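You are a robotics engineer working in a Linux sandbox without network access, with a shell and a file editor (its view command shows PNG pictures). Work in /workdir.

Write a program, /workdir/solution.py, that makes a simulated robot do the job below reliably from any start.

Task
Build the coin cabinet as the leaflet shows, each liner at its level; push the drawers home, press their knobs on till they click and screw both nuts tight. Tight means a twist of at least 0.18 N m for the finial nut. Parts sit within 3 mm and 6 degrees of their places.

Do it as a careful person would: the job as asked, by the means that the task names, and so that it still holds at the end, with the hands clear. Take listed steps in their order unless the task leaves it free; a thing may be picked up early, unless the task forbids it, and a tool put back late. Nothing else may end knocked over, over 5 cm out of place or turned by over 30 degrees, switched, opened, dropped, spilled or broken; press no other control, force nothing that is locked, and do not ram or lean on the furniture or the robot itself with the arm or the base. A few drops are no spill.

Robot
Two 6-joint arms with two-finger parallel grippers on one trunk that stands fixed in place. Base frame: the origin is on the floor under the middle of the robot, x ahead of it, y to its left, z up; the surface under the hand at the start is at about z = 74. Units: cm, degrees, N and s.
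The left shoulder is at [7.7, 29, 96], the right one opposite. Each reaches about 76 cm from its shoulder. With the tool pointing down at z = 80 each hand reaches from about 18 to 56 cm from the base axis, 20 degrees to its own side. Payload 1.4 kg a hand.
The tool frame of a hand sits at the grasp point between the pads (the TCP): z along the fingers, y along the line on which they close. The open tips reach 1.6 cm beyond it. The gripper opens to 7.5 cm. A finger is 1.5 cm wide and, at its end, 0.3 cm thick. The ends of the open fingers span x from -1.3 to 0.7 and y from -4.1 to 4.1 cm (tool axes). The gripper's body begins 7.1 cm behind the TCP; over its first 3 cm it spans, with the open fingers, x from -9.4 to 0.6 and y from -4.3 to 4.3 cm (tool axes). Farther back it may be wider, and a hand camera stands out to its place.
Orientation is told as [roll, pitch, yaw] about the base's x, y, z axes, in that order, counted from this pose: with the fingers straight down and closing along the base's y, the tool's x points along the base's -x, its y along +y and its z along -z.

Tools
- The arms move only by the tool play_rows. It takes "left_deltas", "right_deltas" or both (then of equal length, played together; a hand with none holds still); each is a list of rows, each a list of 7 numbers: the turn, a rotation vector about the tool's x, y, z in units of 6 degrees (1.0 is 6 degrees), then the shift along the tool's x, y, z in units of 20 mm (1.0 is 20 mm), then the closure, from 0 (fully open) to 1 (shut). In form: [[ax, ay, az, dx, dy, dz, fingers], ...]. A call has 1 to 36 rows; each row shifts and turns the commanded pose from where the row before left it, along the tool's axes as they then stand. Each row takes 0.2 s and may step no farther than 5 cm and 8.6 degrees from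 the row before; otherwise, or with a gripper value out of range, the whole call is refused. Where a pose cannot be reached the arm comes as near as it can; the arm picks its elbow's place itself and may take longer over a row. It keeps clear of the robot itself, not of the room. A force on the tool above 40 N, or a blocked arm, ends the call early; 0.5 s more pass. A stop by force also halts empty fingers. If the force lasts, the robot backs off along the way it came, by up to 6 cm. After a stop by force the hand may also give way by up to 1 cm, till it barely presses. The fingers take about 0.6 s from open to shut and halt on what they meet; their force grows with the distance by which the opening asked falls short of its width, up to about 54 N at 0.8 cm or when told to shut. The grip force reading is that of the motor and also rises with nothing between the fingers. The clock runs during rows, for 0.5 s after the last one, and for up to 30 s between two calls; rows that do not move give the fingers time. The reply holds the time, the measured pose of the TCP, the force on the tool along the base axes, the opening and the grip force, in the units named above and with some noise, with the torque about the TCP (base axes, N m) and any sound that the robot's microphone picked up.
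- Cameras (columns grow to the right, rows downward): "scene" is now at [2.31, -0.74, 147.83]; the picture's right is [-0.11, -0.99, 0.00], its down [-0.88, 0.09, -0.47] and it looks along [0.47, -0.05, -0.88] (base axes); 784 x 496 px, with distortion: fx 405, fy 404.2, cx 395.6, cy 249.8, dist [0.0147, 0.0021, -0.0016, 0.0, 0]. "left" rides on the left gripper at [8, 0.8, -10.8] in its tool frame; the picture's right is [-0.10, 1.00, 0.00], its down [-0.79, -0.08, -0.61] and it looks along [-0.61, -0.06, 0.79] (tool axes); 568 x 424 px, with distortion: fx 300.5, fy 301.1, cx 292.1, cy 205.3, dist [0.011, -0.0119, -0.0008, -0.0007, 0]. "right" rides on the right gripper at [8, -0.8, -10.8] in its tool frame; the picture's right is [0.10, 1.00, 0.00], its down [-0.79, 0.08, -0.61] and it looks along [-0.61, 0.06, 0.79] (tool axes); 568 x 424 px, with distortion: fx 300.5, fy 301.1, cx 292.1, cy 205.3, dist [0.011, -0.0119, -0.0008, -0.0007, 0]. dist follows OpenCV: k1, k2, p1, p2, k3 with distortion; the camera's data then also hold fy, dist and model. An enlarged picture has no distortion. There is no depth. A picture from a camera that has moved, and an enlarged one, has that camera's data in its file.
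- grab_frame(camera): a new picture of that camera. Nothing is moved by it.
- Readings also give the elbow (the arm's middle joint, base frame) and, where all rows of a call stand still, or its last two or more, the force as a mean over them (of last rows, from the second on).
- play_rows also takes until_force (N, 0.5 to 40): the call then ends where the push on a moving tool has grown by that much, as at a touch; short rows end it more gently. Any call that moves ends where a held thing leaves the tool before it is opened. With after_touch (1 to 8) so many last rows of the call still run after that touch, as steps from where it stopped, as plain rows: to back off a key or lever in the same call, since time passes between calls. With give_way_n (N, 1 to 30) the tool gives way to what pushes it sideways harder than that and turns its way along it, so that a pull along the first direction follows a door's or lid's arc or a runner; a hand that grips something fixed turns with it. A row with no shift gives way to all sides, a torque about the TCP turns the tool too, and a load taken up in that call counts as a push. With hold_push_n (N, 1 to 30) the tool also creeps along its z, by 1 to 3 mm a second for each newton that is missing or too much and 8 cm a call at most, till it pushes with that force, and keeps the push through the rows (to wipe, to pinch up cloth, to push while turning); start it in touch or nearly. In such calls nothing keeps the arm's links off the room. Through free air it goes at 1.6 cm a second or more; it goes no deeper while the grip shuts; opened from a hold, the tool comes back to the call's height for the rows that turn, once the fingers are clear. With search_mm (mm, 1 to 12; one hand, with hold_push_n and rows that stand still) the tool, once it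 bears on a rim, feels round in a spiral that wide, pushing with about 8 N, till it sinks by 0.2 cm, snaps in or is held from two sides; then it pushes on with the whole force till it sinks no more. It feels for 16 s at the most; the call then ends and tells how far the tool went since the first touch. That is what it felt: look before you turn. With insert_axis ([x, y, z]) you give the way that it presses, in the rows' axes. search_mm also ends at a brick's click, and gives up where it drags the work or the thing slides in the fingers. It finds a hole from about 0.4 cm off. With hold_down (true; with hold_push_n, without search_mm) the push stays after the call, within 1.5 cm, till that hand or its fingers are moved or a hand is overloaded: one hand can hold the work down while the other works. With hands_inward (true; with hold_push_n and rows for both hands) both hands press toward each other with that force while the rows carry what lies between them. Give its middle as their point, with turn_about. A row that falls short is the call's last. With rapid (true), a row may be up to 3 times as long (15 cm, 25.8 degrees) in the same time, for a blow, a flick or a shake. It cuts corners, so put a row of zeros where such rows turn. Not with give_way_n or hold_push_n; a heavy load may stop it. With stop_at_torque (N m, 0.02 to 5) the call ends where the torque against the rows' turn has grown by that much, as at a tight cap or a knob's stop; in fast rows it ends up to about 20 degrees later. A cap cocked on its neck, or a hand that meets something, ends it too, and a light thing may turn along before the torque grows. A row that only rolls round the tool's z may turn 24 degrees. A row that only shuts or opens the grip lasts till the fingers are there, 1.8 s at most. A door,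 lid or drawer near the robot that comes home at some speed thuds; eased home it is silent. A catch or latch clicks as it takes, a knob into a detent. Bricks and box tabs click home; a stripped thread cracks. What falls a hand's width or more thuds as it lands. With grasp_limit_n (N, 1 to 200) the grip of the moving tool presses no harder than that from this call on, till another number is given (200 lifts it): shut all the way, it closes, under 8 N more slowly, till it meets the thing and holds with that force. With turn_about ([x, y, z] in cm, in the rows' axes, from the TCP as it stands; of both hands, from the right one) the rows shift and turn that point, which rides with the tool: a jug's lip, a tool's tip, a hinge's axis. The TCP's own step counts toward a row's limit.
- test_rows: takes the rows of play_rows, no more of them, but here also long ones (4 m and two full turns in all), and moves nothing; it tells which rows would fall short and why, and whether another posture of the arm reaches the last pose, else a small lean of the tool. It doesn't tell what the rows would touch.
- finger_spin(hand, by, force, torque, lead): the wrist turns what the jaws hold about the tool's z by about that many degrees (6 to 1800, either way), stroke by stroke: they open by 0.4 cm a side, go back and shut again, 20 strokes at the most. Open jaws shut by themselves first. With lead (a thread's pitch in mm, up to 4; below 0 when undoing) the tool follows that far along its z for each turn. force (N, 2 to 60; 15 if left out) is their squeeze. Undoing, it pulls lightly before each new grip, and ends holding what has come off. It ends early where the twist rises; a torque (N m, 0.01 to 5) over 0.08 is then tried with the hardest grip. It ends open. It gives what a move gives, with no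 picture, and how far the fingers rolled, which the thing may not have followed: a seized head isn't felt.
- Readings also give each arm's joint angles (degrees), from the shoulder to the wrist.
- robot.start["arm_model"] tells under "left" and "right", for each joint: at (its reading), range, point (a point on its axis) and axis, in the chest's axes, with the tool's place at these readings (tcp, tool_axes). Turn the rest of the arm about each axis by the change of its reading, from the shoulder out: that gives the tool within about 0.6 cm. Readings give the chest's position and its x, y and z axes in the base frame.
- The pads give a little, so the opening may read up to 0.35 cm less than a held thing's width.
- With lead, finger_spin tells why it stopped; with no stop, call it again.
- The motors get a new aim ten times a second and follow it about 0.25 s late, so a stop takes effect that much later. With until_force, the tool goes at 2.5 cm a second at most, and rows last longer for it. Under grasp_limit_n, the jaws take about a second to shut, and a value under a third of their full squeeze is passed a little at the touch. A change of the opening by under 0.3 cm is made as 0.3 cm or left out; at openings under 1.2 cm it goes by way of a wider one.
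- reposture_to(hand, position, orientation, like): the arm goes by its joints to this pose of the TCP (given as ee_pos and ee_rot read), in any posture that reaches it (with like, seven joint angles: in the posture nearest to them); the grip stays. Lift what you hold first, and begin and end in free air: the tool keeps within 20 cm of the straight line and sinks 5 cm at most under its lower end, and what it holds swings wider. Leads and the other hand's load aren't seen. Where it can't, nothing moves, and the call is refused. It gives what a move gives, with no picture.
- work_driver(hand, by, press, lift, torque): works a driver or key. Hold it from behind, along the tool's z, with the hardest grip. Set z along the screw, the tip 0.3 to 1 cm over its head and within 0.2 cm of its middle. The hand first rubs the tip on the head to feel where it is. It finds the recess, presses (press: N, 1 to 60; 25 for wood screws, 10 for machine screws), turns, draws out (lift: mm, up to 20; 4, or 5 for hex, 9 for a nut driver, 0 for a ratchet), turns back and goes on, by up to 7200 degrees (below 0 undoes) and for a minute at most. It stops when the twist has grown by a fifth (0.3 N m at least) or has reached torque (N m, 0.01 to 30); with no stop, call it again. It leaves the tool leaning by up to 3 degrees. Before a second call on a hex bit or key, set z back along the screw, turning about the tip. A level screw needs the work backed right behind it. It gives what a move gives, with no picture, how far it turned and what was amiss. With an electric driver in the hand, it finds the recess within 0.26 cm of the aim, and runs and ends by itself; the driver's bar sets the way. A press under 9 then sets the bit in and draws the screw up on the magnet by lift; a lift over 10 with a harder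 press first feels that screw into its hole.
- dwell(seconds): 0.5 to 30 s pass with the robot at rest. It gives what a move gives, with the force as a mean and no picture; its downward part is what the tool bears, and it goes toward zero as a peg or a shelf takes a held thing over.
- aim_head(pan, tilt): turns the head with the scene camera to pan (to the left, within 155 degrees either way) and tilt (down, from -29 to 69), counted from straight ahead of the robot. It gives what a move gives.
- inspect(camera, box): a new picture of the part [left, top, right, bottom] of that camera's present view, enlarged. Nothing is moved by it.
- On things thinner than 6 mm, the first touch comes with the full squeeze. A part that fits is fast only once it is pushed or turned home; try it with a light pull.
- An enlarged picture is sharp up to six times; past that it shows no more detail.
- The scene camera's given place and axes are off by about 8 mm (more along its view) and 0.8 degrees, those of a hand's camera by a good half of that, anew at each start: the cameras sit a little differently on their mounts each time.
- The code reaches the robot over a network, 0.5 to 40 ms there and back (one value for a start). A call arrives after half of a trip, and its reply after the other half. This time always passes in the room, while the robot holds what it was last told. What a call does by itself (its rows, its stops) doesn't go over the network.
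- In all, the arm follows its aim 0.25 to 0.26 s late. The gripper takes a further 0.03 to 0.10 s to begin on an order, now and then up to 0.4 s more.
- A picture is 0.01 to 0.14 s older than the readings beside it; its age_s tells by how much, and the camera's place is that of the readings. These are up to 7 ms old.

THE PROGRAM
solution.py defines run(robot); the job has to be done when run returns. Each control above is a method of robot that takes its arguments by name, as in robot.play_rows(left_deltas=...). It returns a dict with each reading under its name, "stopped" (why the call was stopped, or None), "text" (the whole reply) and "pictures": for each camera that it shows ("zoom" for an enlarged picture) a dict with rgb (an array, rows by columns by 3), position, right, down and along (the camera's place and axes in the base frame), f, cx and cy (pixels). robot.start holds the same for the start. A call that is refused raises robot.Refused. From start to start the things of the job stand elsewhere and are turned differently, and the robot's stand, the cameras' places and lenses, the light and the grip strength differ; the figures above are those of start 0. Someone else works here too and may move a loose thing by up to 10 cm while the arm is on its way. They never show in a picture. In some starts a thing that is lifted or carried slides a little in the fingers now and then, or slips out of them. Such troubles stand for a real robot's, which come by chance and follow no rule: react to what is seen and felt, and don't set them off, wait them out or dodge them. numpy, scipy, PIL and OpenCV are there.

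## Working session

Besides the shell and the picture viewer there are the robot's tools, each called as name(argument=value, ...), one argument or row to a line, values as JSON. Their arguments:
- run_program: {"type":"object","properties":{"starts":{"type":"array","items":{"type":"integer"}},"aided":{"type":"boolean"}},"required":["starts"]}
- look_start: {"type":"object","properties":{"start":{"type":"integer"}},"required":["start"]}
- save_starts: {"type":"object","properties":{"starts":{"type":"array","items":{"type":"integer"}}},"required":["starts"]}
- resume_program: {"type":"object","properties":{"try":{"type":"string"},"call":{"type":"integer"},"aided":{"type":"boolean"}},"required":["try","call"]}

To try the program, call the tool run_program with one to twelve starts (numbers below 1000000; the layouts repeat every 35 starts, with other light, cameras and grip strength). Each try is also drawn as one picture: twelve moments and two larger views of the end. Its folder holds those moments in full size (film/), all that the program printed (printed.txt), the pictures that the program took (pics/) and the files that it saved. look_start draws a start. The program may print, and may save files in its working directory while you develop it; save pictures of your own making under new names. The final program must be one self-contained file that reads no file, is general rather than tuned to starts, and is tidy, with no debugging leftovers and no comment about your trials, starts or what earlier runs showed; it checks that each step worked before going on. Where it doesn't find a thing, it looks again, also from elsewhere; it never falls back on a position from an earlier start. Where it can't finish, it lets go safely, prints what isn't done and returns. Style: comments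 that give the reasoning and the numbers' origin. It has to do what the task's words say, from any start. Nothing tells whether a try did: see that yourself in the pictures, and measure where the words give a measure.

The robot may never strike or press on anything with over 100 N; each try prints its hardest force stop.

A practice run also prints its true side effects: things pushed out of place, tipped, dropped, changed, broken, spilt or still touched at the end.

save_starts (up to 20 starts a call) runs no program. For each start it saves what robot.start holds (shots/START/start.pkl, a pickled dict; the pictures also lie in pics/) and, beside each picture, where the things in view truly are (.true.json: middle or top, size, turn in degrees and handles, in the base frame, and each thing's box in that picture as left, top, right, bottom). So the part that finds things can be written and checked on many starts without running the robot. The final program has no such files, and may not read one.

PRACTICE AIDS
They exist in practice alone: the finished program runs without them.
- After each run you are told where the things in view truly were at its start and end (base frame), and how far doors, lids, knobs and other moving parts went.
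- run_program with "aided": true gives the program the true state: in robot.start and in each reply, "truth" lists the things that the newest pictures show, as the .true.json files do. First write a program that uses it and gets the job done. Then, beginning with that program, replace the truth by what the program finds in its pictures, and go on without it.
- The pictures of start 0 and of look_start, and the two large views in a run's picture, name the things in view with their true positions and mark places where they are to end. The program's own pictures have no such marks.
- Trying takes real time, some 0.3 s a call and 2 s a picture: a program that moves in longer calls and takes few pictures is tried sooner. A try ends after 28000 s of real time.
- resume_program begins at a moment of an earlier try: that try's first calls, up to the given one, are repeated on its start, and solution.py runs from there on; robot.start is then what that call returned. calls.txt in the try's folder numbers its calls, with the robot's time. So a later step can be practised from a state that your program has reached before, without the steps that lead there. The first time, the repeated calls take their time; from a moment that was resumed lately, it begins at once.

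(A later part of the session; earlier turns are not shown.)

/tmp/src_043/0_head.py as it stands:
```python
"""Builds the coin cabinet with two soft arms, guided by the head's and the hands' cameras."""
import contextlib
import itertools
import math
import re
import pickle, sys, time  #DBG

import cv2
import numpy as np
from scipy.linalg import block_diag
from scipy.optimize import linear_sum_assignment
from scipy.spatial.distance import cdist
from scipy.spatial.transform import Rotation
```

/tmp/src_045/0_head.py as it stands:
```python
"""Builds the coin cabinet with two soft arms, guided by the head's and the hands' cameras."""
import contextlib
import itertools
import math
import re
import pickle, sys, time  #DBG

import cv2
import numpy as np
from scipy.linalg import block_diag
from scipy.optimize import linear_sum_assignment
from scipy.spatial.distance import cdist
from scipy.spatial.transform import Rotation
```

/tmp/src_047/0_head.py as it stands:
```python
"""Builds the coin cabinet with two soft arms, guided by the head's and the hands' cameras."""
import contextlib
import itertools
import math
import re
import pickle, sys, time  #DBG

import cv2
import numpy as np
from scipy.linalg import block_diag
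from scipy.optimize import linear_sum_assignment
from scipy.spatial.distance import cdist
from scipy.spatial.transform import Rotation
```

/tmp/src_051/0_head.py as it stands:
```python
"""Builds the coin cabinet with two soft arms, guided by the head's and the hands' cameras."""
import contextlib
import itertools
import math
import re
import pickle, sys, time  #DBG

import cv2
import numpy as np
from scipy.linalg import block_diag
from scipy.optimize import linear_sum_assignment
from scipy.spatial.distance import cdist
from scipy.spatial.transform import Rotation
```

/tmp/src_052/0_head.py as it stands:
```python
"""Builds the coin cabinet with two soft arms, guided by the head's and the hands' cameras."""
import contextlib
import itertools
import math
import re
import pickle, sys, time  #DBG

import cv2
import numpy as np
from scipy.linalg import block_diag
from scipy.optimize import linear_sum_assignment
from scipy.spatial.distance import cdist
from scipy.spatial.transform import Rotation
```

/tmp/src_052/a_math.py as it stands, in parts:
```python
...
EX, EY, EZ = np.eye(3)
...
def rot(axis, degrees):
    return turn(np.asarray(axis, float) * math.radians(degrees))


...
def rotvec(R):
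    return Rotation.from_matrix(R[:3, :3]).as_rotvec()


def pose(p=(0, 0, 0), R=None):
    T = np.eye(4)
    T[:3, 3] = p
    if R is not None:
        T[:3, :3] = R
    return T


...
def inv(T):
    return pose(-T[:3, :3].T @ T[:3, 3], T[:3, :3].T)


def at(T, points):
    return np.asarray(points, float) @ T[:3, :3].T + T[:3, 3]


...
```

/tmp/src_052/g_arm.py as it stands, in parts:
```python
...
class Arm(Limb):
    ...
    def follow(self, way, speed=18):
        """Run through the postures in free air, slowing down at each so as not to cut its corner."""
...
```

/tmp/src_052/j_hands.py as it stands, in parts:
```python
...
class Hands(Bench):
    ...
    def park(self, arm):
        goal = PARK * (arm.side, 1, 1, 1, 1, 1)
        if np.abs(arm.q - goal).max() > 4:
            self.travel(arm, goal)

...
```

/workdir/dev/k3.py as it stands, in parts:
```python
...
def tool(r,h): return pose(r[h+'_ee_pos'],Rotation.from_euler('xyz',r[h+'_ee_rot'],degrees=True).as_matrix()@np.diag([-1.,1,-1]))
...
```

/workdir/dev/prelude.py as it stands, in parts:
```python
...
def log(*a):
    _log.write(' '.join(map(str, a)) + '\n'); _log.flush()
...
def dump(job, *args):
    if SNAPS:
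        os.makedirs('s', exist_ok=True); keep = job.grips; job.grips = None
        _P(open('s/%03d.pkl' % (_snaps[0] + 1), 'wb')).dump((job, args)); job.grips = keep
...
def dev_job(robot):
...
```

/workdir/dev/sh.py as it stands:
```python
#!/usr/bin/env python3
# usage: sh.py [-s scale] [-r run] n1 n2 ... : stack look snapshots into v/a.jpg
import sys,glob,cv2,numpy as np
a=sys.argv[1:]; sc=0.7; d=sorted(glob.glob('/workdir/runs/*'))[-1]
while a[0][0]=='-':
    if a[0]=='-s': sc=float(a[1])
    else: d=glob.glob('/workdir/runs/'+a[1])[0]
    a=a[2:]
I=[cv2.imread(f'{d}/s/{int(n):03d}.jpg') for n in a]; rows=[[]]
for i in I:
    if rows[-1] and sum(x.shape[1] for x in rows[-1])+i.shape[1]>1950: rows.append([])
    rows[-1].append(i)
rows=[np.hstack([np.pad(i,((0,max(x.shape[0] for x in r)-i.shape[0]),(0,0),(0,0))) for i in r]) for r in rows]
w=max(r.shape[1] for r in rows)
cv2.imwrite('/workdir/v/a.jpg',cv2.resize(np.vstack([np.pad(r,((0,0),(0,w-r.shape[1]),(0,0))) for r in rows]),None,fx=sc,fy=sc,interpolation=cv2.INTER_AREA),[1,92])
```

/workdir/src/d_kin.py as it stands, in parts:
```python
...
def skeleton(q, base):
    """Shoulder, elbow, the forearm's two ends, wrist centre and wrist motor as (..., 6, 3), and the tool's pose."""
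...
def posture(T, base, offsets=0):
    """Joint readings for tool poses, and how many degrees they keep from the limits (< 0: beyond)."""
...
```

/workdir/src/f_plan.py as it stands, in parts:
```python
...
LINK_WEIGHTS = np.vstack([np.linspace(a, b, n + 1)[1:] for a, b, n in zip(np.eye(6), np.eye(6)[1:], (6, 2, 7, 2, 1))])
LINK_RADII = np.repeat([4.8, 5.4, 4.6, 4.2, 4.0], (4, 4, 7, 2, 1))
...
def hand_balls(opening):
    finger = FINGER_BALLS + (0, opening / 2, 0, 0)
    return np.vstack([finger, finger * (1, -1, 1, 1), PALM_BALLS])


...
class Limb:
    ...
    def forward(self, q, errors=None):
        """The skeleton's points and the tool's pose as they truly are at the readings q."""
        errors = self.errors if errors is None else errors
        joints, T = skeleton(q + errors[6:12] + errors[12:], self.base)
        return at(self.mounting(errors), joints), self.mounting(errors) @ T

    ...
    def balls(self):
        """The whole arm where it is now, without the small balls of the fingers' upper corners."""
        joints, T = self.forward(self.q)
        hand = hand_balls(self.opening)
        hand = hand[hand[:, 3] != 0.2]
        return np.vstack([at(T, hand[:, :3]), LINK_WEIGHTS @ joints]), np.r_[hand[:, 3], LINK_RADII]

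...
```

```bash
cd /workdir; cat src/h_bench*
```

```text
# ---------------------------------------------------------------------------
# The bench: what lies where, kept up to date by looking
# ---------------------------------------------------------------------------
class Part(Body):
    way_out = None      # how to draw it out of a seat in which it has stuck
    doubted = False     # a close look has not shown it where it should be

    def __init__(self, kind, name=None):
        super().__init__(name or kind, SHAPES[kind])
        self.kind, self.found = kind, False

    @property
    def middle(self):
        return at(self.world, self.shape.corners.mean(0))


def tilted(kind, x, y, z, yaw, tilt):
    """The pose of a round part that rests on the level z with its middle over (x, y), its lower end swung up toward yaw."""
    heights, radii = SHAPES[kind].profile.T
    middle, R = (heights[0] + heights[-1]) / 2, rot(EY, -tilt)
    return flat_pose(x, y, z + (radii * R[2, 0] - (heights - middle) * R[2, 2]).max(), yaw) @ pose(-middle * R[:, 2], R)


def evidence(share, count):
    """What speaks for a fit in which count samples, that share of all, found an edge. Each miss outweighs three finds."""
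    return count * (1 - 3 * (1 - share) / max(share, 0.01))


def resting(shift, angle, slant=0.04):
    """The doubt in the pose of a thing that rests on something; slant is that in its height, and its tilt goes with it."""
    return spread((shift, shift, slant), (7.5 * slant, 7.5 * slant, angle))


# The trays have places for these kinds: the tray, then x, y, z and turn on it.
SIDE_HOLDERS = ('left tray', [(10.0, y, TRAY_HEIGHT, yaw) for y in both(9) for yaw in both(90)])
HOLDERS = {'left side': SIDE_HOLDERS, 'right side': SIDE_HOLDERS, 'back': ('left tray', [(15.2, 0, TRAY_HEIGHT, 0)]),
           'drawer': ('left tray', [(x, y, TRAY_HEIGHT, 0) for x in (-15.97, -3.57) for y in both(7.5)]),
           'top': ('right tray', [(10.8, 7.2, TOP_REST, 0)]), 'board': ('right tray', [(15.25, -9.54, TRAY_HEIGHT, 0)])}
# The tilts at which the round parts come to rest: the bands of their profiles over which their weight lies.
RESTS = {'nut': (0, 90, 122, 146, 164), 'knob': (90, 135, 180)}
KNOWN, ON_TABLE = resting(0.1, 0.4), spread((0.1, 0.1, 0.005), (0.03, 0.03, 0.4))
TABLE_FRONT = -21.0     # the table's front edge, from the trays' middles
SEEN = 0.7      # the share of its visible outline that a part must show to count as being there


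class Bench:
    def __init__(self, robot):
        self.link = Link(robot)
        self.arms = self.left, self.right = Arm(self.link, robot.start, 'left', 1), Arm(self.link, robot.start, 'right', -1)
        self.left.other, self.right.other = self.right, self.left
        self.head, self.wide, self.order = Body('head camera', T=camera_pose(robot.start['pictures']['scene'])), None, None
        self.holders, self.homes, self.between, self.views, self.false_leads = [], {}, None, [], []
        self.trays = {kind: Part(kind) for kind in ('left tray', 'right tray')}
        self.plinth, self.back, self.top, self.board = (Part(kind) for kind in ('plinth', 'back', 'top', 'board'))
        self.sides = [Part('left side'), Part('right side')]
        self.liners = {colour: Part(colour, colour + ' liner') for colour in WELL_RADII}
        self.drawers, self.knobs, self.nuts = ([Part(kind, f'{kind} {i + 1}') for i in range(n)]
                                               for kind, n in (('drawer', 4), ('knob', 4), ('nut', 2)))
        self.parts = [*self.liners.values(), self.top, self.plinth, *self.sides, self.back, *self.drawers,
                      self.board, *self.nuts, *self.knobs]
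        self.fixtures = {'table': Body('table', slab((0, 120), both(100), (TABLE_Z - 10, TABLE_Z))),
                         'plate': Body('plate', slab(*PLATE)), 'mast': Body('mast', slab(*MAST))}

    def things(self, *but):
        """All that stands on the table and whose place is known."""
        return [p for p in [*self.trays.values(), *self.parts] if all(b.found and b not in but for b in p.lineage())]

    def family(self, body):
        """The body and all that is built into it or stands on it."""
        return [body] + [p for p in self.parts if p.found and body in p.lineage()[1:]]

    def obstacles(self, *but):
        return self.things(*but) + list(self.fixtures.values())

    def level_at(self, point):
        """The height of what a thing lies on at this point: a tray or the table."""
        for tray in self.trays.values():
            if tray.found and np.all(np.abs(at(inv(tray.T), point)[:2]) < tray.shape.hi[0, :2]):
                return TABLE_Z + TRAY_HEIGHT
        return TABLE_Z

    def head_view(self, points=None):
        if points is None:
            view = self.wide = View(self.link.picture('scene'), self.head)
        else:
            view = self.link.enlarged('scene', self.wide, points)
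        for arm in self.arms:
            view.cover_balls(*arm.balls())
        view.cover(corners((0, -44, PLATE[2][1]), (PLATE[0][1] - 0.3, 44, PLATE[2][1])))
        return view

    def turn_head(self, pan, tilt):
        """What is known of how the head's camera sits on its mount holds for any turn of the head."""
        before = camera_pose(self.link.picture('scene'))
        self.link.call('aim_head', pan=pan, tilt=tilt)
        self.head.T = camera_pose(self.link.picture('scene')) @ inv(before) @ self.head.T

    def overview(self):
        """The whole table, and the part within the arms' reach in twelve enlarged pieces."""
        wide = self.head_view()
        pixels = np.clip(wide.project(corners((17, -56, 75), (72, 58, 88)))[0], 0, wide.size)
        columns, rows = (np.linspace(lo, hi, n + 1) for lo, hi, n in zip(pixels.min(0), pixels.max(0), (4, 3)))
        return Overview([wide] + [self.head_view(wide.on_level(corners(lo, hi), TABLE_Z)) for lo, hi in (
            ((columns[i], rows[j]), (columns[i + 1], rows[j + 1])) for i in range(4) for j in range(3))])

    def spot(self, part, starts, overview, doubt=(0.4, 4), enough=SEEN):
        """Fit the part from each of the poses and keep the best fit, if it is good enough.

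        With no overview, the last look's pictures serve.
        """
        others, family, best, before = self.things(part), self.family(part), None, part.T
        for T in starts:
            part.T, part.cov = T, resting(*doubt)
            outline = at(T, part.shape.corners)
            if len({self.level_at(corner) for corner in outline}) > 1:
                # It may lean on a tray's edge.
                part.cov = np.maximum(part.cov, resting(0, 0, 0.3))
            views = self.views
            if overview:
                views = sorted(overview.views[1:] or overview.views, key=lambda v: -v.shows(v.project(outline)[0]).sum())
                views = overview.views[:1] if part in self.trays.values() else views[:2]
            share, count = support(fit(views, family, [part], others + family), family)
            crowded = any(np.linalg.norm(p.middle - part.middle) < 1.4 + 3 * (p.kind == part.kind == 'drawer') for p in others)
            log('   spot', part.name, part.T[:3, 3], round(yaw_of(part.T)), round(share, 2), count, crowded)  #DBG
            if share > enough and count >= 12 and not crowded and (not overview or overview.coloured(part)):
                if best is None or evidence(share, count) > best[0]:
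                    best = (evidence(share, count), part.T)
                    part.share = share  #DBG
        part.found = best is not None
        part.T, part.cov = best[1] if best else before, part.cov * 0.1 + KNOWN
        return part.found

    def lies_reversed(self, knob):
        """Seen end-on, a knob has much the same outline either way round. If the last look's pictures
        clearly favour the other way, it is turned about."""
        T, head, scores = knob.T, at(knob.T, KNOB_LENGTH / 2 * EZ), []
        for knob.T in (T, pose(head, rot(EZ, 180)) @ pose(-head) @ T):
            knob.cov = resting(0.3, 6)
            scores.append(evidence(*support(fit(self.views, [knob], [knob], self.things()), [knob])))
        reverse = scores[1] > scores[0] + 25
        log('  reversed?', scores)  #DBG
        knob.T, knob.cov = knob.T if reverse else T, KNOWN
        return reverse

    def search(self, part, overview):
        """Look for a flat or upright part: first in its holder, then anywhere."""
        near = None
        if part.kind in HOLDERS and self.trays[HOLDERS[part.kind][0]].found:
            tray, places = HOLDERS[part.kind]
            starts = [self.trays[tray].T @ flat_pose(*place) for place in places]
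            # The drawers are alike and are numbered as they lie; the sides' holders are compared.
            groups = [[T] for T in starts] if part.kind == 'drawer' else [starts]
            if any(self.spot(part, group, overview, (0.15, 1.5)) for group in groups):
                return True
            near = (starts[0][:3, 3], 32)
        yaws = np.arange(0, 360 if part.kind in ('top', 'drawer') else 180, 5)
        # A liner that has been dropped may lie aslant on other things, by so many cm higher.
        for count, heights in ((4, [0]), (12, [0]), (3 * (part.kind in WELL_RADII), [0.7, 1.5, 2.5, 4])):
            starts = []
            for T, height in itertools.product(overview.guesses(part.kind, TABLE_Z + 0.4 + heights[0], yaws, count, near), heights):
                # The guess lies right in the picture; slide it along its ray onto what it stands on.
                face = at(T, FACES[part.kind][0] * EZ)
                rise = self.level_at(at(T, part.shape.corners.mean(0))) + height - T[2, 3]
                starts.append(shifted(T, (face - overview.eye) * rise / (face - overview.eye)[2]))
            if part.kind in ('left side', 'right side', 'board'):
                starts += [T @ flat_pose(0, 0, 0, 180) for T in starts]
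            if part.kind in WELL_RADII and not heights[0]:
                # A single view hardly tells the height, but a liner cannot lie inside another thing.
                balls = skin(part, part.world)
                starts = [T for T in starts if clearance(placed(balls, T[None]), balls[:, 3], [self.top] * self.top.found)[0] > -0.3]
            if self.spot(part, starts, overview, (0.5, 4, 0.8) if heights[0] else (0.4, 4)):
                return True
        return False

    def attitudes(self, kind, x, y):
        """The poses in which a nut or a knob may have come to rest with its middle over this point."""
        level = self.level_at((x, y, 0))
        holders = [self.trays['right tray'].T @ pose((*place, TRAY_HEIGHT + 0.68)) for place in KNOB_HOLDERS]
        holders = [T for T in holders if math.hypot(T[0, 3] - x, T[1, 3] - y) < 1.6]
        if kind == 'knob' and holders:
            return holders
        return [tilted(kind, x, y, level, yaw, tilt) for tilt in RESTS[kind]
                for yaw in range(0, 360, {0: 360, 90: 15, 180: 360}.get(tilt, 30))]

    def search_brass(self, overview):
        """Explain the patches of brass by the nuts and knobs that are still missing, the likeliest first."""
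        level, missing = TABLE_Z + 1.6, [p for p in self.nuts + self.knobs if not p.found]
        # The floor beyond the table's front edge, the wall and the leaflet may show any colour.
        beyond = Body('beyond', slab((-50, TABLE_FRONT), both(90), (-0.1, 0)), self.between)
        beyond.shape.solid(both(50), (-90, -63), (-0.1, 0))
        beyond.shape.solid((21, 60), both(35), (-0.1, 0))
        mask, leads = overview.brass(level, [p for p in self.things() if p not in self.trays.values()] + [beyond]), []
        while missing and len(leads) < 24:
            _, most, _, (j, i) = cv2.minMaxLoc(cv2.GaussianBlur(mask, (0, 0), 7))
            if most < 0.45:
                break
            ray = np.r_[MAP_CORNER + np.array([i, j]) * MAP_STEP, level] - overview.eye
            point = overview.eye + ray * (self.level_at(overview.eye + ray) + 1.0 - overview.eye[2]) / ray[2]
            probes = [Body(kind, SHAPES[kind], T) for kind in sorted({p.kind for p in missing}) for T in self.attitudes(kind, *point[:2])]
            for probe in probes:
                # Knobs mostly lie or stand in a holder, and nuts mostly stand.
                odd = probe.T[2, 2] < (0.5 if probe.name == 'nut' else -0.3)
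                probe.merit = overview.explain(mask, level, probe) - 0.06 * odd
                probe.merit -= 0.15 * any(np.linalg.norm(point - lead) < 1.5 for lead in self.false_leads)
            leads.append(sorted(probes, key=lambda p: -p.merit))
            log('  brass', point[:2], [(p.name, '%.2f' % p.merit, p.T[:3, 2].round(1)) for p in leads[-1][:3]])  #DBG
            mask[cv2.dilate(overview.silhouette(leads[-1][0], level, np.zeros(2), MAP_SIZE), np.ones((5, 5))) > 0] = 0
            cv2.circle(mask, (j, i), 8, 0, -1)
        for probes in sorted(leads, key=lambda probes: -probes[0].merit):
            probes = [p for p in probes if any(p.name == part.kind and not part.found for part in missing)]
            if probes and probes[0].merit > 0.58:
                best = probes[0]
                part = next(p for p in missing if p.kind == best.name and not p.found)
                if not self.spot(part, [best.T], overview, (0.05, 4), 0.92):
                    self.spot(part, [p.T for p in probes[:5] if p.name == best.name and p.merit > best.merit - 0.04], overview, (0.05, 4), 0.4)

    def calibrate(self, views, seen):
        """The parts' known sizes and levels tell the true height and tilt of the head's camera."""
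        self.head.cov = spread((0.01, 0.01, 1.2), (0.8, 0.8, 0.01))
        for part in seen:
            part.cov = part.cov + spread((1.5, 1.5, 0), (0, 0, 1))
        fit(views, seen, [self.head] + seen, seen, [])
        self.head.cov = spread(0.15, 0.1)
        for part in seen:
            part.cov = KNOWN
        log('calibrated', gap(self.head.T, self.head_given) * (1, 1, 1, 57, 57, 57))  #DBG

    def find_trays(self, overview):
        """The trays, which have to be known first. The liners and the top show where the right one is."""
        kit = [*self.liners.values(), self.top]
        for part in kit:
            foot = TABLE_Z + (TOP_REST if part is self.top else TRAY_HEIGHT)
            part.T = overview.guesses(part.kind, foot, np.arange(0, 360 if part is self.top else 180, 5), 1)[0]
            part.cov = spread((0.3, 0.3, 0.3), (0.5, 0.5, 2))
        for views in (overview.views[:1], overview.views[1:]):
            self.calibrate(views, kit)
        overview = Overview(overview.views)
        near, likely = (np.mean([p.middle for p in kit], 0), 15), self.top.T @ inv(flat_pose(*HOLDERS['top'][1][0]))
        for tray, riders in zip(reversed(self.trays.values()), ([self.top, self.board], [self.back, *self.drawers])):
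            # A tray's own outline is faint, so what it usually holds is fitted with it.
            for i, part in enumerate(riders):
                places = HOLDERS[part.kind][1]
                part.T, part.parent, part.found = flat_pose(*places[i % len(places)]), tray, True
            starts = overview.guesses(tray.kind, TABLE_Z, np.arange(-5, 6), 5, near)
            self.spot(tray, [flat_pose(*likely[:2, 3], TABLE_Z, yaw_of(likely)), *starts], overview, (0.4, 1), 0.35)
            tray.cov = resting(0.4, 1)
            fit(overview.views[1:], [tray, *riders], [tray], [tray, *riders])
            for part in riders:
                part.parent, part.found = None, False
            # The left tray stands level with the right one.
            likely = tray.T @ pose((0, 56.5, 0))
            near = (likely[:3, 3], 5)
        for tray in self.trays.values():
            self.holders.append(Body('holders', Shape(), parent=tray))
            for lo, hi in zip(tray.shape.lo[1:], tray.shape.hi[1:]):
                self.holders[-1].shape.solid(*zip(lo, hi))
        return overview

    def note_trays(self):
        """Remember where the trays belong. The wall is 34.5 cm to the right of the right one's middle."""
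        self.homes = {tray: tray.T for tray in self.trays.values()}
        left, right = self.homes.values()
        self.between = nudged(left, gap(right, left) / 2)
        self.fixtures['wall'] = Body('wall', slab(both(70), (-60, -34.5), (0, 100)), right)

    def read_leaflet(self, overview):
        quad = sheet_corners(overview.views[0], overview.table)
        if quad is None:
            return
        right, left = overview.views[0].on_level(quad[2:], TABLE_Z)
        across = unit(left - right)
        T = pose((left + right) / 2, np.c_[np.cross(across, EZ), across, EZ] @ rot(EY, SHEET_LEAN))
        self.fixtures['leaflet'] = Body('leaflet', slab((-0.8, 8), both(SHEET[0] / 2 + 1), (0, SHEET[1] + 1)), T)
        points = overview.eye + 80 * overview.views[0].rays(quad)
        view = self.head_view(points)
        self.order = liner_order(view, view.project(points)[0])

    def faces_front(self, part, plate, view):
        """Whether brass shows at this point of the part's front; None if that face is out of sight."""
        point, eye = at(part.world, [plate]), view.camera.world[:3, 3]
        pixel = view.project(point)[0]
        if unit(eye - point[0]) @ part.world[:3, 0] > -0.2 or hidden(point, eye, self.things(part))[0] or not view.shows(pixel)[0]:
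            return None
        across = np.linspace(-7, 7, 57)
        blue = log_colour(view.sample(view.rgb, view.project(at(part.world, plate + across[:, None] * EY))[0]))[:, 1]
        # Brass is about 0.55 less blue than the mahogany on both sides of it.
        return np.median(blue[np.abs(across) > 3]) - np.median(blue[np.abs(across) < 1.9]) > 0.2

    def orient_plinth(self):
        """Turn the plinth's frame so that its brass plate is in front. Returns whether that could be seen."""
        view = self.head_view(at(self.plinth.T, corners((-7, -9, 0), (7, 9, 2))))
        for _ in range(2):
            brass = self.faces_front(self.plinth, np.array([-6.68, 0, 0.86]), view)
            if not brass:
                self.plinth.T = self.plinth.T @ flat_pose(0, 0, 0, 180)
            if brass is not None:
                return True
        return False

    def in_sight(self, part, view):
        """Whether most of the part's upper side is in the picture, and behind no arm and no other thing."""
        lo, hi = (f(at(part.world, part.shape.corners), 0) for f in (np.min, np.max))
        points = lo + (hi - lo) * [(x, y, 1) for x in (0.2, 0.5, 0.8) for y in (0.2, 0.5, 0.8)]
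        return np.mean(view.shows(view.project(points)[0]) & ~hidden(points, view.camera.world[:3, 3], self.things(part))) > 0.7

    def find_cabinet(self, overview):
        """Once something stands on the plinth it is looked for as a whole, and stays an obstacle in any case."""
        T = self.plinth.T
        grid = [flat_pose(x, y, 0, yaw) for x in range(-10, 11, 4) for y in range(-10, 11, 4) for yaw in (-20, 0, 20)]
        for starts, doubt in (([T], (0.2, 2)), ([T], (1.2, 8)), ([T @ G for G in grid], (1.5, 8))):
            seen = self.spot(self.plinth, starts, overview if len(starts) == 1 else Overview(overview.views[:1]), doubt)
            self.plinth.found = True
            if seen:
                self.plinth.T = flat_pose(*self.plinth.T[:2, 3], TABLE_Z, yaw_of(self.plinth.T))
                return
        raise Trouble('the cabinet is not seen')

    def survey(self, overview):
        """Check that the loose parts are where they were last seen, and search for those that are not."""
        first = not all(tray.found for tray in self.trays.values())
        if first:
            self.head_given = self.head.T.copy()  #DBG
            overview = self.find_trays(overview)
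        if self.order is None:
            self.read_leaflet(overview)
        for part in self.parts:
            if part is self.plinth and len(self.family(part)) > 1:
                self.find_cabinet(overview)
            elif part.found and part.parent is None and (part.doubted or self.in_sight(part, overview.views[0])):
                part.doubted = False
                if not self.spot(part, [part.T], overview, (0.2, 2), 0.55):
                    self.spot(part, [part.T], overview, (1.2, 8))
        for part in self.parts:
            if not part.found and part.kind in FACES:
                self.search(part, overview)
        if first:
            self.calibrate(overview.views[1:], self.things())
            self.note_trays()
            overview = Overview(overview.views)
        self.search_brass(overview)

    def look(self, arms, focus, head=None, close=None, enough=0.5):
        """Measure the bodies in focus, a dict of their doubts, and the hands' poses with them.

        head and close are points round which the head's and the hands' cameras add an enlarged picture.
        Returns whether all the bodies were seen about where they were expected.
        """
        self.views = []
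        for arm in arms:
            self.views += [arm.view()] + ([] if close is None else [arm.view(close)])
        if head is not None:
            self.views.append(self.head_view(head))
        return self.measure(arms, focus, enough)

    def measure(self, arms, focus, enough=0.5):
        """Lay the shapes over the last pictures one by one, then make one scene of what was matched."""
        dump(self, arms, self.views, focus)  #DBG
        things, middle = self.things(), at(arms[0].tool.T, (-3, 0, 3)) if arms else self.plinth.middle
        # The things around steady the hands' poses. What is built into something else moves with it.
        around = [p for p in things if p not in focus and not isinstance(p.shape, Turned)
                  and all(arm in arms or arm.tool not in p.lineage() for arm in self.arms)]
        around.sort(key=lambda p: box_distance(at(inv(p.world), [middle]), *(b[None] for b in p.shape.bounds))[0, 0])
        # The nearest that show at all are taken, and those that show most in each picture.
        counts = np.array([[Trace(view, p, things, 0).count for p in around] for view in self.views])
        chosen = [*np.flatnonzero(counts.sum(0) > 10)[:6], *(k for row in counts for k in np.argsort(-row)[:2] if row[k] > 10)]
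        around = [around[k] for k in dict.fromkeys(chosen)]
        seen, tools = list(focus) + around, [arm.tool for arm in arms]
        free = list(dict.fromkeys([*tools, *focus, *(p.lineage()[-1] for p in seen), self.head]))
        slopes = [arm.expect() for arm in arms]
        doubts = {body: body.cov for body in focus}
        for body, doubt in focus.items():
            body.cov = doubt
        start, tries = [b.T for b in free], []
        standing = [p for p in seen if p.lineage()[-1] not in tools]
        # A tray's outline is faint and the plinth's is often hidden, so what stands on them counts with them.
        groups = [seen] + [self.family(b) if b is self.plinth or b in self.trays.values() else [b] for b in focus]
        # A search can take one edge of a thin part for the other, so it has to prove itself against none.
        for views, wide in ((self.views, True), (self.views, False), (self.views[::-1], True)):
            set_poses(free, start)
            traces = []
            for view in views:
                eye = view.camera.lineage()[-1]
                searches = [(standing, [eye])] + [([p for p in seen if b in p.lineage()], [
                    b] + [t for t in tools if t is not eye and t in b.lineage()]) for b in focus]
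                for t in fit([view], seen, free, things, searches * wide):
                    t.commit()
                    traces.append(t)
            refine(traces, free, start, (40, 15, 6, 3, 2, 2))
            tries.append((np.array([support(traces, group)[0] for group in groups]), [b.T for b in free]))
            if tries[-1][0].min() > 0.87:
                break
        set_poses(free, max(tries, key=lambda entry: np.log(entry[0] + 0.05).sum())[1])
        traces = fit(self.views, seen, free, things, [], start)
        shares, counts = np.array([support(traces, group) for group in groups]).T
        good = shares[0] > 0.5 and np.all(shares[1:] > enough) and np.all(counts >= 12)
        log(' look', snap(self.views, seen, things), good, [round(float(e[0].mean()), 2) for e in tries], *[f'{a.name} {gap(a.tool.T, T) * (1, 1, 1, 57, 57, 57)}' for a, T in zip(arms, start)], *[f'\n      {b.name} {gap(b.T, start[free.index(b)]) * (1, 1, 1, 57, 57, 57)} ' + ' '.join('%.2f/%d' % support([t for t in traces if t.view is v], [b]) for v in self.views) for b in focus], '|', *['%d' % (100 * support(traces, [p])[0]) for p in around])  #DBG
        for body, doubt in doubts.items():
            body.cov = doubt if not good else ON_TABLE if body is self.plinth else KNOWN
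        if good:
            for arm, J in zip(arms, slopes):
                arm.learn(J)
            # What only helped keeps its height and tilt, and a round part its spin: they would wander from look to look.
            for body, T in zip(free, start):
                if body in things and body not in focus:
                    body.T = nudged(T, gap(body.T, T) * (1, 1, 0, 0, 0, 1))
                elif isinstance(body.shape, Turned):
                    body.T = unspun(body.T, T)
        else:
            set_poses(free, start)
        return good
```

```bash
cd /workdir; python3 dev/sh.py -r 052_start70 -s 0.7 95 107 116; ls runs/052_start70 | head -50; tail -30 runs/052_start70/printed.txt | cut -c1-200
```

```text
calls.txt
ck_back.pkl
ck_drawer_1.pkl
ck_drawer_2.pkl
ck_drawer_3.pkl
ck_drawer_4.pkl
ck_end.pkl
ck_knob_1.pkl
ck_left_side.pkl
ck_left_tray_back.pkl
ck_left_tray_near.pkl
ck_liner_1.pkl
ck_liner_2.pkl
ck_liner_3.pkl
ck_liner_4.pkl
ck_plinth.pkl
ck_push_1.pkl
ck_push_2.pkl
ck_push_3.pkl
ck_push_4.pkl
ck_right_side.pkl
ck_survey.pkl
ck_turn_cabinet.pkl
dbg.txt
film
film.png
pics
printed.txt
s
solution.py
knob 1: row 1 steps farther than a row can; nothing moved
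knob 1: the knob 3 is not where or as it was
knob 1: the knob 4 or its place is not seen
knob 1: the right arm stopped in row 4 (right hand): the force on the tool passed its limit at 40 N (the readings are from after the stop); the commanded pose is now the measured one
knob 1: there is no place to change the grip on the knob 4
knob 1: there is no place to change the grip on the knob 4
knob 1: there is no place to change the grip on the knob 4
knob 1: there is no place to change the grip on the knob 4
knob 1: there is no place to change the grip on the knob 4
knob 1: there is no place to change the grip on the knob 4
not done: knob 1
```

View /workdir/v/a.jpg

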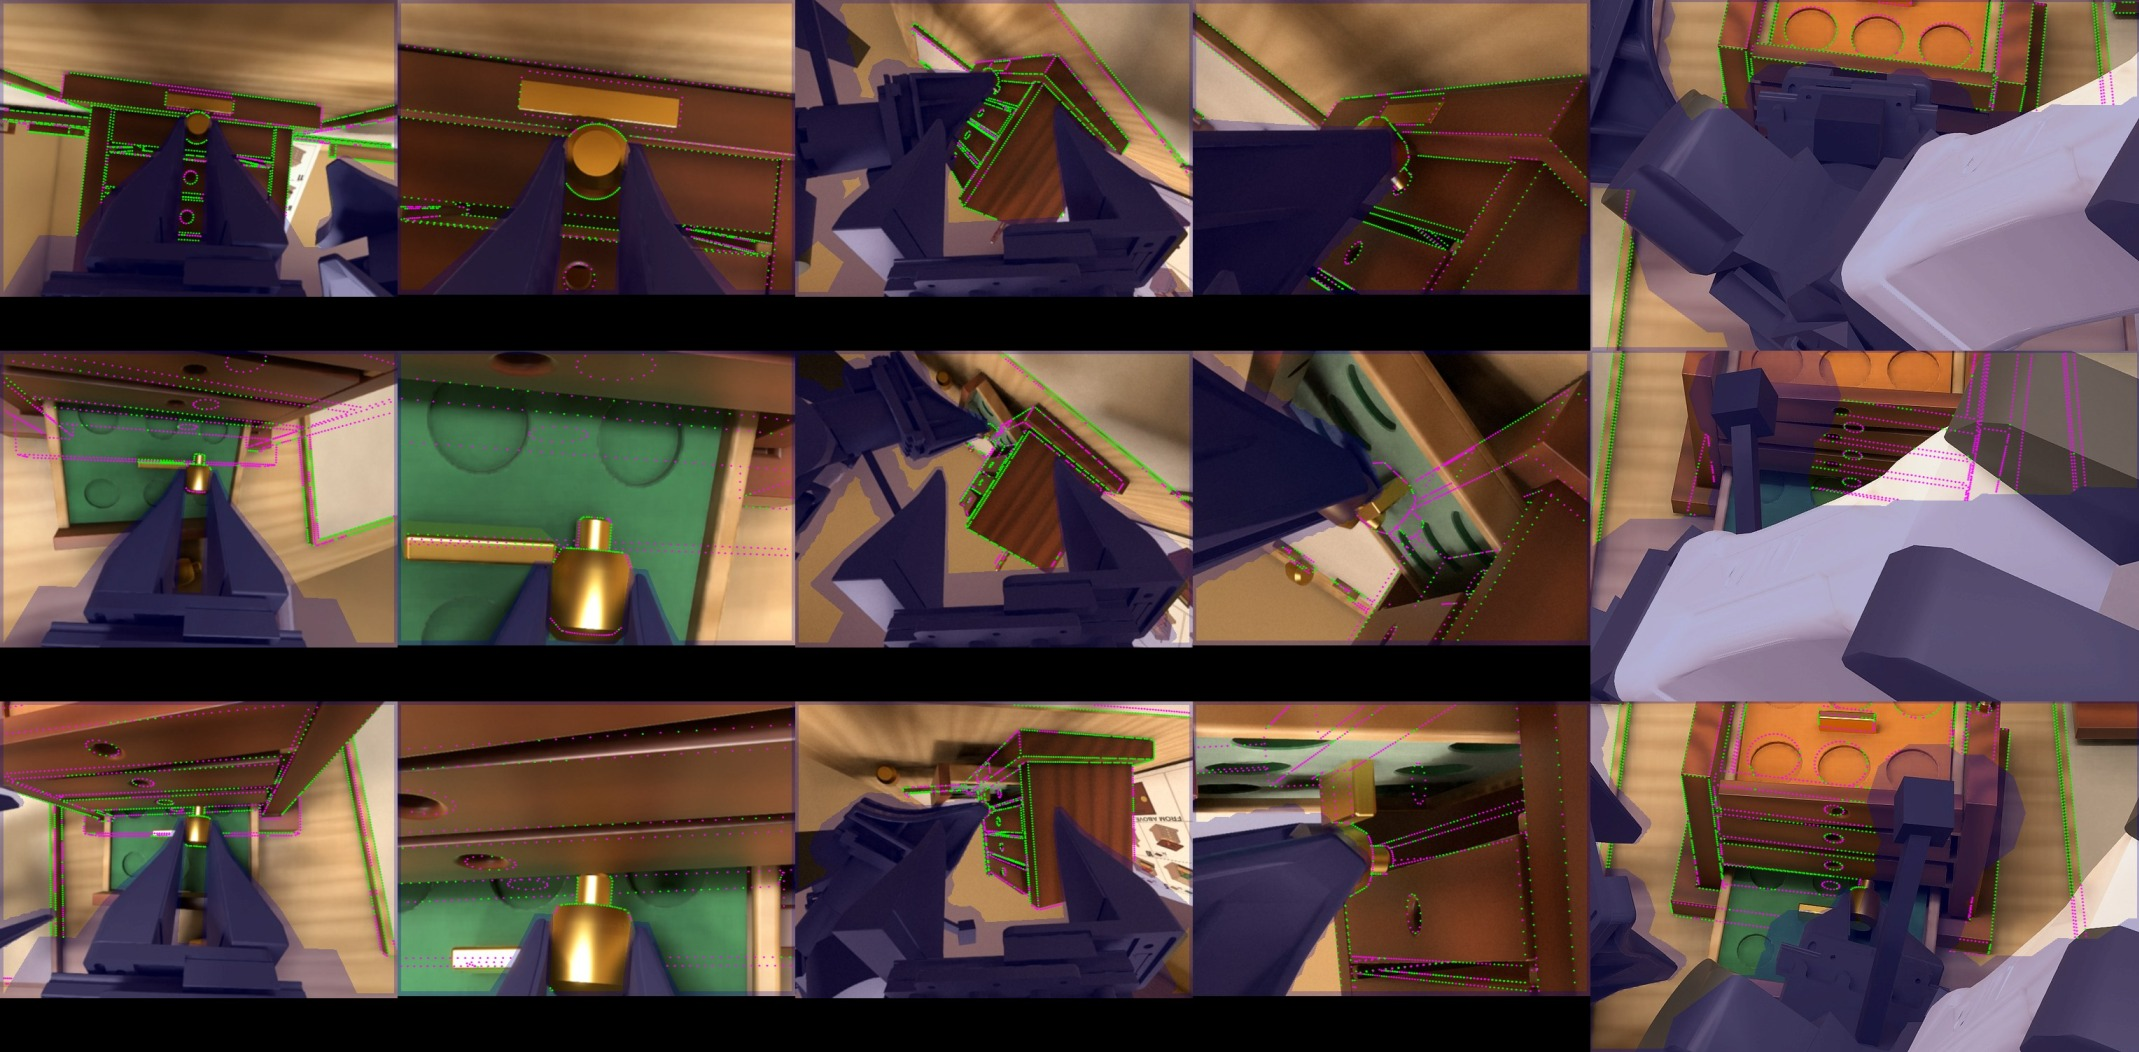

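```bash
cd /workdir; cat dev/x4.py; cat dev/mk.sh; cat src/y_run*; cat src/d_kin*; A=1 W=230 dev/l 052_start56 664 680
```

```text
def run(robot):
    job, _ = dev_job(robot)
    rng = np.random.default_rng(1)
    job.trays
    job.park(job.right)
    arm = job.left
    out = []
    t0 = time.time()
    for it in range(420):
        # a reachable pose well in front, then straight back toward the body
        while True:
            R = rot(EZ, rng.uniform(-100, 60)) @ rot(EY, 90 + rng.uniform(10, 110)) @ rot(EZ, rng.uniform(-120, 120))
            p = np.array([42, rng.uniform(-10, 50), rng.uniform(75.5, 95)])
            A = pose(p, R)
            way = [shifted(A, -d * EX) for d in np.arange(0, 34, 1.0)]
            q, slack = posture(np.array(way), arm.base)
            n = (slack > 2).argmin() if (slack <= 2).any() else len(way)
            if n > 14: break
        way = way[:n]
        start = skeleton(arm.aim, arm.base)[1]
        # through the joints to the first pose
        mids = [skeleton(arm.aim + (q[0] - arm.aim) * s, arm.base)[1] for s in (0.25, 0.5, 0.75)]
        way = way[-33:]
        T = [start] + mids + way
        steps = [inv(a) @ b for a, b in zip(T, T[1:])]
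        rows = [[float(v) for v in (*np.degrees(rotvec(D)) / 6, *D[:3, 3] / 2, 0.6)] for D in steps]
        try:
            r = robot.test_rows(left_deltas=rows)
        except robot.Refused as e:
            log('refused', e); continue
        if it < 12: log(r['text'], list(r))
        out.append((np.array(T[1:]), r['text']))
    log(time.time() - t0)
    pickle.dump(out, open('probe.pkl', 'wb'))
#!/bin/bash
# usage: [RESUME=runs/x/ck_y.pkl] [STOP=step] [SNAPS=0] mk.sh : development build
cd /workdir
{ cat src/0_head.py; echo "RESUME='${RESUME:+/workdir/$RESUME}'; STOP='$STOP'; RESTEP='$RESTEP'; SNAPS=${SNAPS:-1}"; cat dev/prelude.py; for f in src/[a-z]*.py; do echo; echo; cat $f; done; [ -n "$EXTRA" ] && cat $EXTRA; } > solution.py
python3 -c "import ast;ast.parse(open('solution.py').read())"
def run(robot):
    job, resume = dev_job(robot)
    for name, step, needed in job.steps():
        if resume and name != resume:
            continue
        resume = None
        checkpoint(job, name)
        if name == STOP:
            return
        try:
            if not job.attempt(name, step) and needed:
                print('not done:', name)
                break
        except Exception:
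            log(traceback.format_exc())
            print('failed at', name, traceback.format_exc()[-200:])
            return
    else:
        print('all done')
    checkpoint(job, 'end')
    job.finish()
# ---------------------------------------------------------------------------
# The arm's geometry, reduced from robot.start["arm_model"]. Joint vectors here are
# (azimuth, shoulder, elbow, wrist pitch, wrist yaw, roll) in degrees, the last two
# counted from a straight wrist with the camera under it. All functions take many at once.
# ---------------------------------------------------------------------------
SHOULDER_OUT, UPPER_ARM, WRIST_LINK = 2.0, 26.4, 7.4
FOREARM_RISE, FOREARM_RUN = 6.0, 24.5       # the forearm is set off from the elbow
FOREARM, FOREARM_BEND = math.hypot(FOREARM_RISE, FOREARM_RUN), math.atan2(FOREARM_RISE, FOREARM_RUN)
TCP_FROM_WRIST = np.array([4.4, 0.0, 16.64])
JOINT_LOW = np.array([-100, -88, 2, -88, -88, -118.0])
JOINT_HIGH = np.array([100, 118, 175, 88, 88, 118.0])


def skeleton(q, base):
    """Shoulder, elbow, the forearm's two ends, wrist centre and wrist motor as (..., 6, 3), and the tool's pose."""
    azimuth, shoulder, elbow, pitch, yaw, roll = np.moveaxis(np.radians(q), -1, 0)[..., None]
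    out = np.cos(azimuth) * EX + np.sin(azimuth) * EY
    across = np.cos(azimuth) * EY - np.sin(azimuth) * EX

    def leaning(angle):
        return np.sin(angle) * out + np.cos(angle) * EZ

    link, under = leaning(shoulder + elbow + pitch), leaning(shoulder + elbow + pitch + np.pi / 2)
    steps = [base + SHOULDER_OUT * out, UPPER_ARM * leaning(shoulder), FOREARM_RISE * leaning(shoulder + elbow - np.pi / 2),
             FOREARM_RUN * leaning(shoulder + elbow), WRIST_LINK * link, -4.5 * under]
    joints = np.cumsum(np.stack(steps, -2), -2)
    z = np.cos(yaw) * link + np.sin(yaw) * across
    side = np.cos(yaw) * across - np.sin(yaw) * link
    T = np.zeros(np.shape(q)[:-1] + (4, 4))
    T[..., :3, 0] = np.cos(roll) * under + np.sin(roll) * side
    T[..., :3, 1] = np.cos(roll) * side - np.sin(roll) * under
    T[..., :3, 2] = z
    T[..., :3, 3] = joints[..., 4, :] + T[..., :3, :3] @ TCP_FROM_WRIST
    T[..., 3, 3] = 1
    return joints, T


def posture(T, base, offsets=0):
    """Joint readings for tool poses, and how many degrees they keep from the limits (< 0: beyond)."""
    x, z = T[..., :3, 0], T[..., :3, 2]
    wrist = T[..., :3, 3] - T[..., :3, :3] @ TCP_FROM_WRIST - base
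    azimuth = np.arctan2(wrist[..., 1], wrist[..., 0])
    c, s = np.cos(azimuth), np.sin(azimuth)
    yaw = np.arcsin(np.clip(c * z[..., 1] - s * z[..., 0], -1, 1))
    lean = np.arctan2(c * z[..., 0] + s * z[..., 1], z[..., 2]) % (2 * np.pi)
    x_out, x_across = c * x[..., 0] + s * x[..., 1], c * x[..., 1] - s * x[..., 0]
    x_link = np.sin(lean) * x_out + np.cos(lean) * x[..., 2]
    roll = np.arctan2(np.cos(yaw) * x_across - np.sin(yaw) * x_link, np.cos(lean) * x_out - np.sin(lean) * x[..., 2])
    r = np.hypot(wrist[..., 0], wrist[..., 1]) - SHOULDER_OUT - WRIST_LINK * np.sin(lean)
    h = wrist[..., 2] - WRIST_LINK * np.cos(lean)
    cos_bend = (r * r + h * h - UPPER_ARM ** 2 - FOREARM ** 2) / (2 * UPPER_ARM * FOREARM)
    bend = np.arccos(np.clip(cos_bend, -1, 1))
    shoulder = np.arctan2(r, h) - np.arctan2(FOREARM * np.sin(bend), UPPER_ARM + FOREARM * np.cos(bend))
    elbow = bend + FOREARM_BEND
    q = np.degrees(np.stack([azimuth, shoulder, elbow, lean - shoulder - elbow, yaw, roll], -1)) - offsets
    slack = np.minimum(q - JOINT_LOW, JOINT_HIGH - q).min(-1)
    # Near full stretch a centimetre of reach counts like 5 degrees of a joint.
    return q, np.minimum(slack, 5 * (UPPER_ARM + FOREARM - np.hypot(r, h)))


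def line(A, B, step=1.0, angle=5.0):
    """Poses from A (left out) straight to B, no farther apart than step (cm) and angle."""
    distance, turned = apart(A, B)
    n = max(1, math.ceil(distance / step), math.ceil(turned / angle))
    d = gap(B, A)
    return [nudged(A, d * i / n) for i in range(1, n + 1)]
664       blue liner [-0.02 0.07 0.05 0.02 0.21 0.06] 0.97/388 1.00/295 | 91 91 93 91 91 95
665  at grip, miss [-0.01 0.04 -0.02 -0.09 0.12 -0.12] opening 2.22
666  closed 0.41
667 PUT blue liner left [50.59 14.65 75.32] 0
668 travel left 2 legs to [50.57 14.55 80.74] [-23. 56. 63. 59. -3. 67.] lag [ 0.19 0.67 -0.35 -0.62 0.2 0.33]
669  watch right from [-19.74 -13.09 5.42] sine 0.70 [(0.72), (0.38)]
670       REPLY play_rows None {'right hand out of reach, approached as far as the arm can': 'row 17 (row 17: the arm would meet the other arm; short by 1.8 cm and 1.0 degrees)', 'the right forearm leant on something, up to 9 N': 
671       REPLY play_rows None {'the right forearm leant on something, up to 9 N': ''}
672 TROUBLE liner 3 the right arm fell short in row 17 (row 17: the arm would meet the other arm; short by 1.8 cm and 1.0 degrees) 
673 travel right 1 legs to [ 25.39 -33.82 112.29] [-10. -30. 95. 80. 0. 0.] lag [-2.11 -1.16 1.67 -0.51 2.28 -0.25]
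674 travel left 1 legs to [ 35.98 27.81 100.19] [-10. 9. 90. 80. -3. 60.] lag [ 0.41 0.02 0.4 -0.38 -0.05 -0.1 ]
675    spot orange liner [ 37.07 -37.81 74.81] 1 0.97 641 False
676    spot top [ 59.94 -27.18 75.58] 1 0.97 1074 False
677    spot plinth [44.16 -6.54 73.93] -8 0.93 2749 False
678    spot drawer 3 [45.58 14.58 74.85] 1 0.99 736 False
679    spot board [ 64.4 -43.74 74.79] 1 0.98 297 False
680    spot nut 1 [ 60.16 -45.84 74.76] 4 0.98 82 False
```

```bash
cd /workdir; cat dev/ck.py; cat dev/dry.sh; ls dev; cat dev/final_run.py
```

```text
# offline: load a checkpoint.  usage: exec(open('dev/ck.py').read()); J=load('runs/..../ck_x.pkl')
import glob,os,sys
exec(open('/workdir/src/0_head.py').read())
RESUME='';STOP='';SNAPS=0
os.makedirs('/tmp/ck',exist_ok=True); os.chdir('/tmp/ck')
exec(open('/workdir/dev/prelude.py').read()); os.chdir('/workdir')
for f in sorted(glob.glob('/workdir/src/[a-z]*.py')): exec(compile(open(f).read(),f,'exec'))
def log(*a): print(*a)
class _R: calls=0
def load(p):
    job,_=_U(open(p,'rb')).load(); job.grips=grip_table(); 'wall' in job.fixtures and setattr(job.fixtures['wall'],'shape',slab(both(70),(-60,-34.5),(0,100))); job.false_leads=getattr(job,'false_leads',[]); return job
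def look(p):
    job,(arms,views,focus)=_U(open(p,'rb')).load(); job.false_leads=getattr(job,'false_leads',[]); return job,arms,views,focus
def show(views,bodies,things,sc=1,name='a'):
    ims=[_draw(v,bodies,things) for v in views]; h=max(i.shape[0] for i in ims)
    cv2.imwrite(f'/workdir/v/{name}.jpg',cv2.resize(np.hstack([np.pad(i,((0,h-i.shape[0]),(0,0),(0,0))) for i in ims]),None,fx=sc,fy=sc,interpolation=cv2.INTER_AREA),[1,92])
D=np.array((1,1,1,57.3,57.3,57.3))
import json
def pic(path):
    d=json.load(open(path[:-4]+'.json')); d=d.get('camera',d) if isinstance(d.get('camera'),dict) else d
    d['rgb']=cv2.imread(path)[...,::-1].copy(); return d
def pics(run,kind=''): return sorted(glob.glob(f'/workdir/runs/{run}/pics/*{kind}.png'),key=lambda f:int(os.path.basename(f).split('_')[0]))
def why(J,a,stops,G,bodies,N=6):
    s0=ease(a,stops,G); s1=ease(a,stops,G,bodies); print(a.name,'joints ok',np.isfinite(s0).sum(),'%.1f'%s0.max(),'room ok',np.isfinite(s1).sum(),'%.1f'%s1.max()); out=[]
    for i,j in np.array(np.unravel_index(np.argsort(-s0.ravel())[:150],s0.shape)).T:
        if np.isfinite(s0[i,j]):
            T=stops[i].T@G[j].T; Ts=[drawn_back(T,G[j].back*k) for k in (0,.5,1)]+[shifted(T,stops[i].out*k) for k in (.5,1)]; q=a.backward(np.array(Ts))[0]
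            out.append((a.room(q,bodies,G[j].width+.8,wary=False).min(),i,j,q,T))
    for room,i,j,q,T in sorted(out,key=lambda e:-e[0])[:N]:
        tr=clearance(placed(GUARD_BALLS,a.forward(q)[1]),GUARD_BALLS[:,3],[TRUNK]).min()
        k=TRUNK.shape; TRUNK.shape=slab((0,1),(0,1),(0,1))
        r={b.name:round(float(a.room(q,[b],G[j].width+.8,wary=False).min()),2) for b in bodies}; TRUNK.shape=k
        print('  ',round(s0[i,j],1),'g%d'%j,'z',T[:3,2],'x',T[:3,0],'trunk %.2f'%tr,q[0].round(),{k:v for k,v in r.items() if v<0.2})
def kseat(J,i):
    d=J.drawers[i]; return Seat(lambda: d.world @ pose((0, 0, KNOB_HOLE), rot(EY, -90)),{}, (PIN_LENGTH,), air=0.6)
def snaps(run,a,b):
    L=open(f'/workdir/runs/{run}/dbg.txt').read().split('=== CHECKPOINT '); import re as _re
    on=False; out=[]
    for blk in L:
        if blk.startswith(b+' call'): break
        on=on or blk.startswith(a+' call')
        if on: out+=[int(x) for x in _re.findall(r'look #(\d+)',blk)]
    return out
def redo(run,n):
    global log,snap,dump
    J,arms,views,focus=look(f'/workdir/runs/{run}/s/{n:03d}.pkl'); J.views=views; k=log; log=lambda *a:None
    J.ok=J.measure(arms,focus); log=k; return J,arms,views,focus
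def rectify(v,T,ys,zs,ppc=50):
    Y,Z=np.meshgrid(np.arange(ys[1],ys[0],-1/ppc),np.arange(zs[1],zs[0],-1/ppc)); px=v.project(at(T,np.dstack([0*Y,Y,Z])))[0]
    return v.sample(v.rgb,px)[...,::-1]
#!/bin/bash
cd /workdir; a=(); b=(); for i in "$@"; do if ((i%2)); then a+=($i); else b+=($i); fi; done
export OMP_NUM_THREADS=1 OPENBLAS_NUM_THREADS=1
python3 dev/b1.py ${a[@]} > v/o1.txt 2>&1 & python3 dev/b1.py ${b[@]} > v/o2.txt 2>&1; wait; cat v/o1.txt v/o2.txt | sort -n | grep -v "^ " | tail -40
G.json
b1.py
b2.py
b3.py
b4.py
b5.py
b6.py
ck.py
d.sh
dry.sh
e0.py
e1.py
e2.py
e3.py
e4.py
e5.py
e6.py
ed.py
ex.py
f1.py
final.sh
final_run.py
g1.py
g2.py
g3.py
geo.py
k1.py
k2.py
k3.py
kn.py
kn2.py
kn3.py
l
l1.py
l2.py
lib.py
mk.sh
p1.py
p2.py
pa
pb.py
pb2.py
pb3.py
pb4.py
prelude.py
rs.py
s1.py
sh.py
st1.py
sum.sh
t1.py
t10.py
t11.py
t12.py
t13.py
t14.py
t15.py
t16.py
t17.py
t18.py
t19.py
t2.py
t20.py
t21.py
t3.py
t31.py
t4.py
t5.py
t6.py
t7.py
t8.py
t9.py
world.py
x1.py
x2.py
x3.py
x4.py
x_drop.py
def run(robot):
    job = Job(robot)
    steps = job.steps()
    for i, (name, step, needed) in enumerate(steps):
        if not job.attempt(name, step) and needed:
            print('Not done:', ', '.join(name for name, _, needed in steps[i:] if needed))
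            break
    else:
        print('The cabinet is built.')
    job.finish()
```

```bash
cd /workdir; cat > dev/x5.py <<'E'
def run(robot):
    job, _ = dev_job(robot)
    rng = np.random.default_rng(1)
    job.park(job.right); job.park(job.left)
    arm, other = job.right, job.left
    out = []
    for lq in ([-23, 25, 63, 59, -3, 67], [-50, 10, 95, 50, 20, -40], [-45, 30, 55, 75, -30, 100], [-35, -10, 105, 30, 40, 0]):
        other.follow([np.array(lq, float)])
        log(other.tool.T[:3, 3])
        theirs, sizes = other.balls()
        for it in range(90):
            while True:
                R = rot(EZ, rng.uniform(-60, 120)) @ rot(EY, 90 + rng.uniform(0, 100)) @ rot(EZ, rng.uniform(-180, 180))
                p = theirs[-int(rng.integers(1, 30))] + rng.normal(size=3) * 9
                q, slack = posture(pose(p, R), arm.base)
                if slack > 3 and p[2] > 80:
                    joints, T = arm.forward(q); hand = hand_balls(7.5)
                    c, r = np.vstack([at(T, hand[:, :3]), LINK_WEIGHTS @ joints]), np.r_[hand[:, 3], LINK_RADII]
                    if (cdist(c, theirs) - sizes - r[:, None]).min() < 0: break
            Q = np.linspace(arm.aim, q, 200)
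            joints, T = arm.forward(Q)
            g = np.array([(cdist(np.vstack([at(t, hand[:, :3]), LINK_WEIGHTS @ j]), theirs) - sizes - r[:, None]).min() for j, t in zip(joints, T)])
            a, b = np.argmax(g < 9), np.argmax(g < 0) + 3
            Q = np.vstack([np.linspace(Q[0], Q[a], 7)[1:], np.linspace(Q[a], Q[min(b, 199)], 31)[1:]])
            T = skeleton(np.vstack([arm.aim, Q]), arm.base)[1]
            steps = [inv(a) @ b for a, b in zip(T, T[1:])]
            rows = [[float(v) for v in (*np.degrees(rotvec(D)) / 6, *D[:3, 3] / 2, 0)] for D in steps]
            try:
                rr = robot.test_rows(right_deltas=rows)
            except robot.Refused as e:
                log('refused', e); continue
            if it < 3: log(rr['text'], list(rr))
            out.append((other.q.copy(), Q, rr['text']))
    pickle.dump(out, open('probe.pkl', 'wb'))
E
SNAPS=0 EXTRA=dev/x5.py dev/mk.sh
```

```text
(no output)
```

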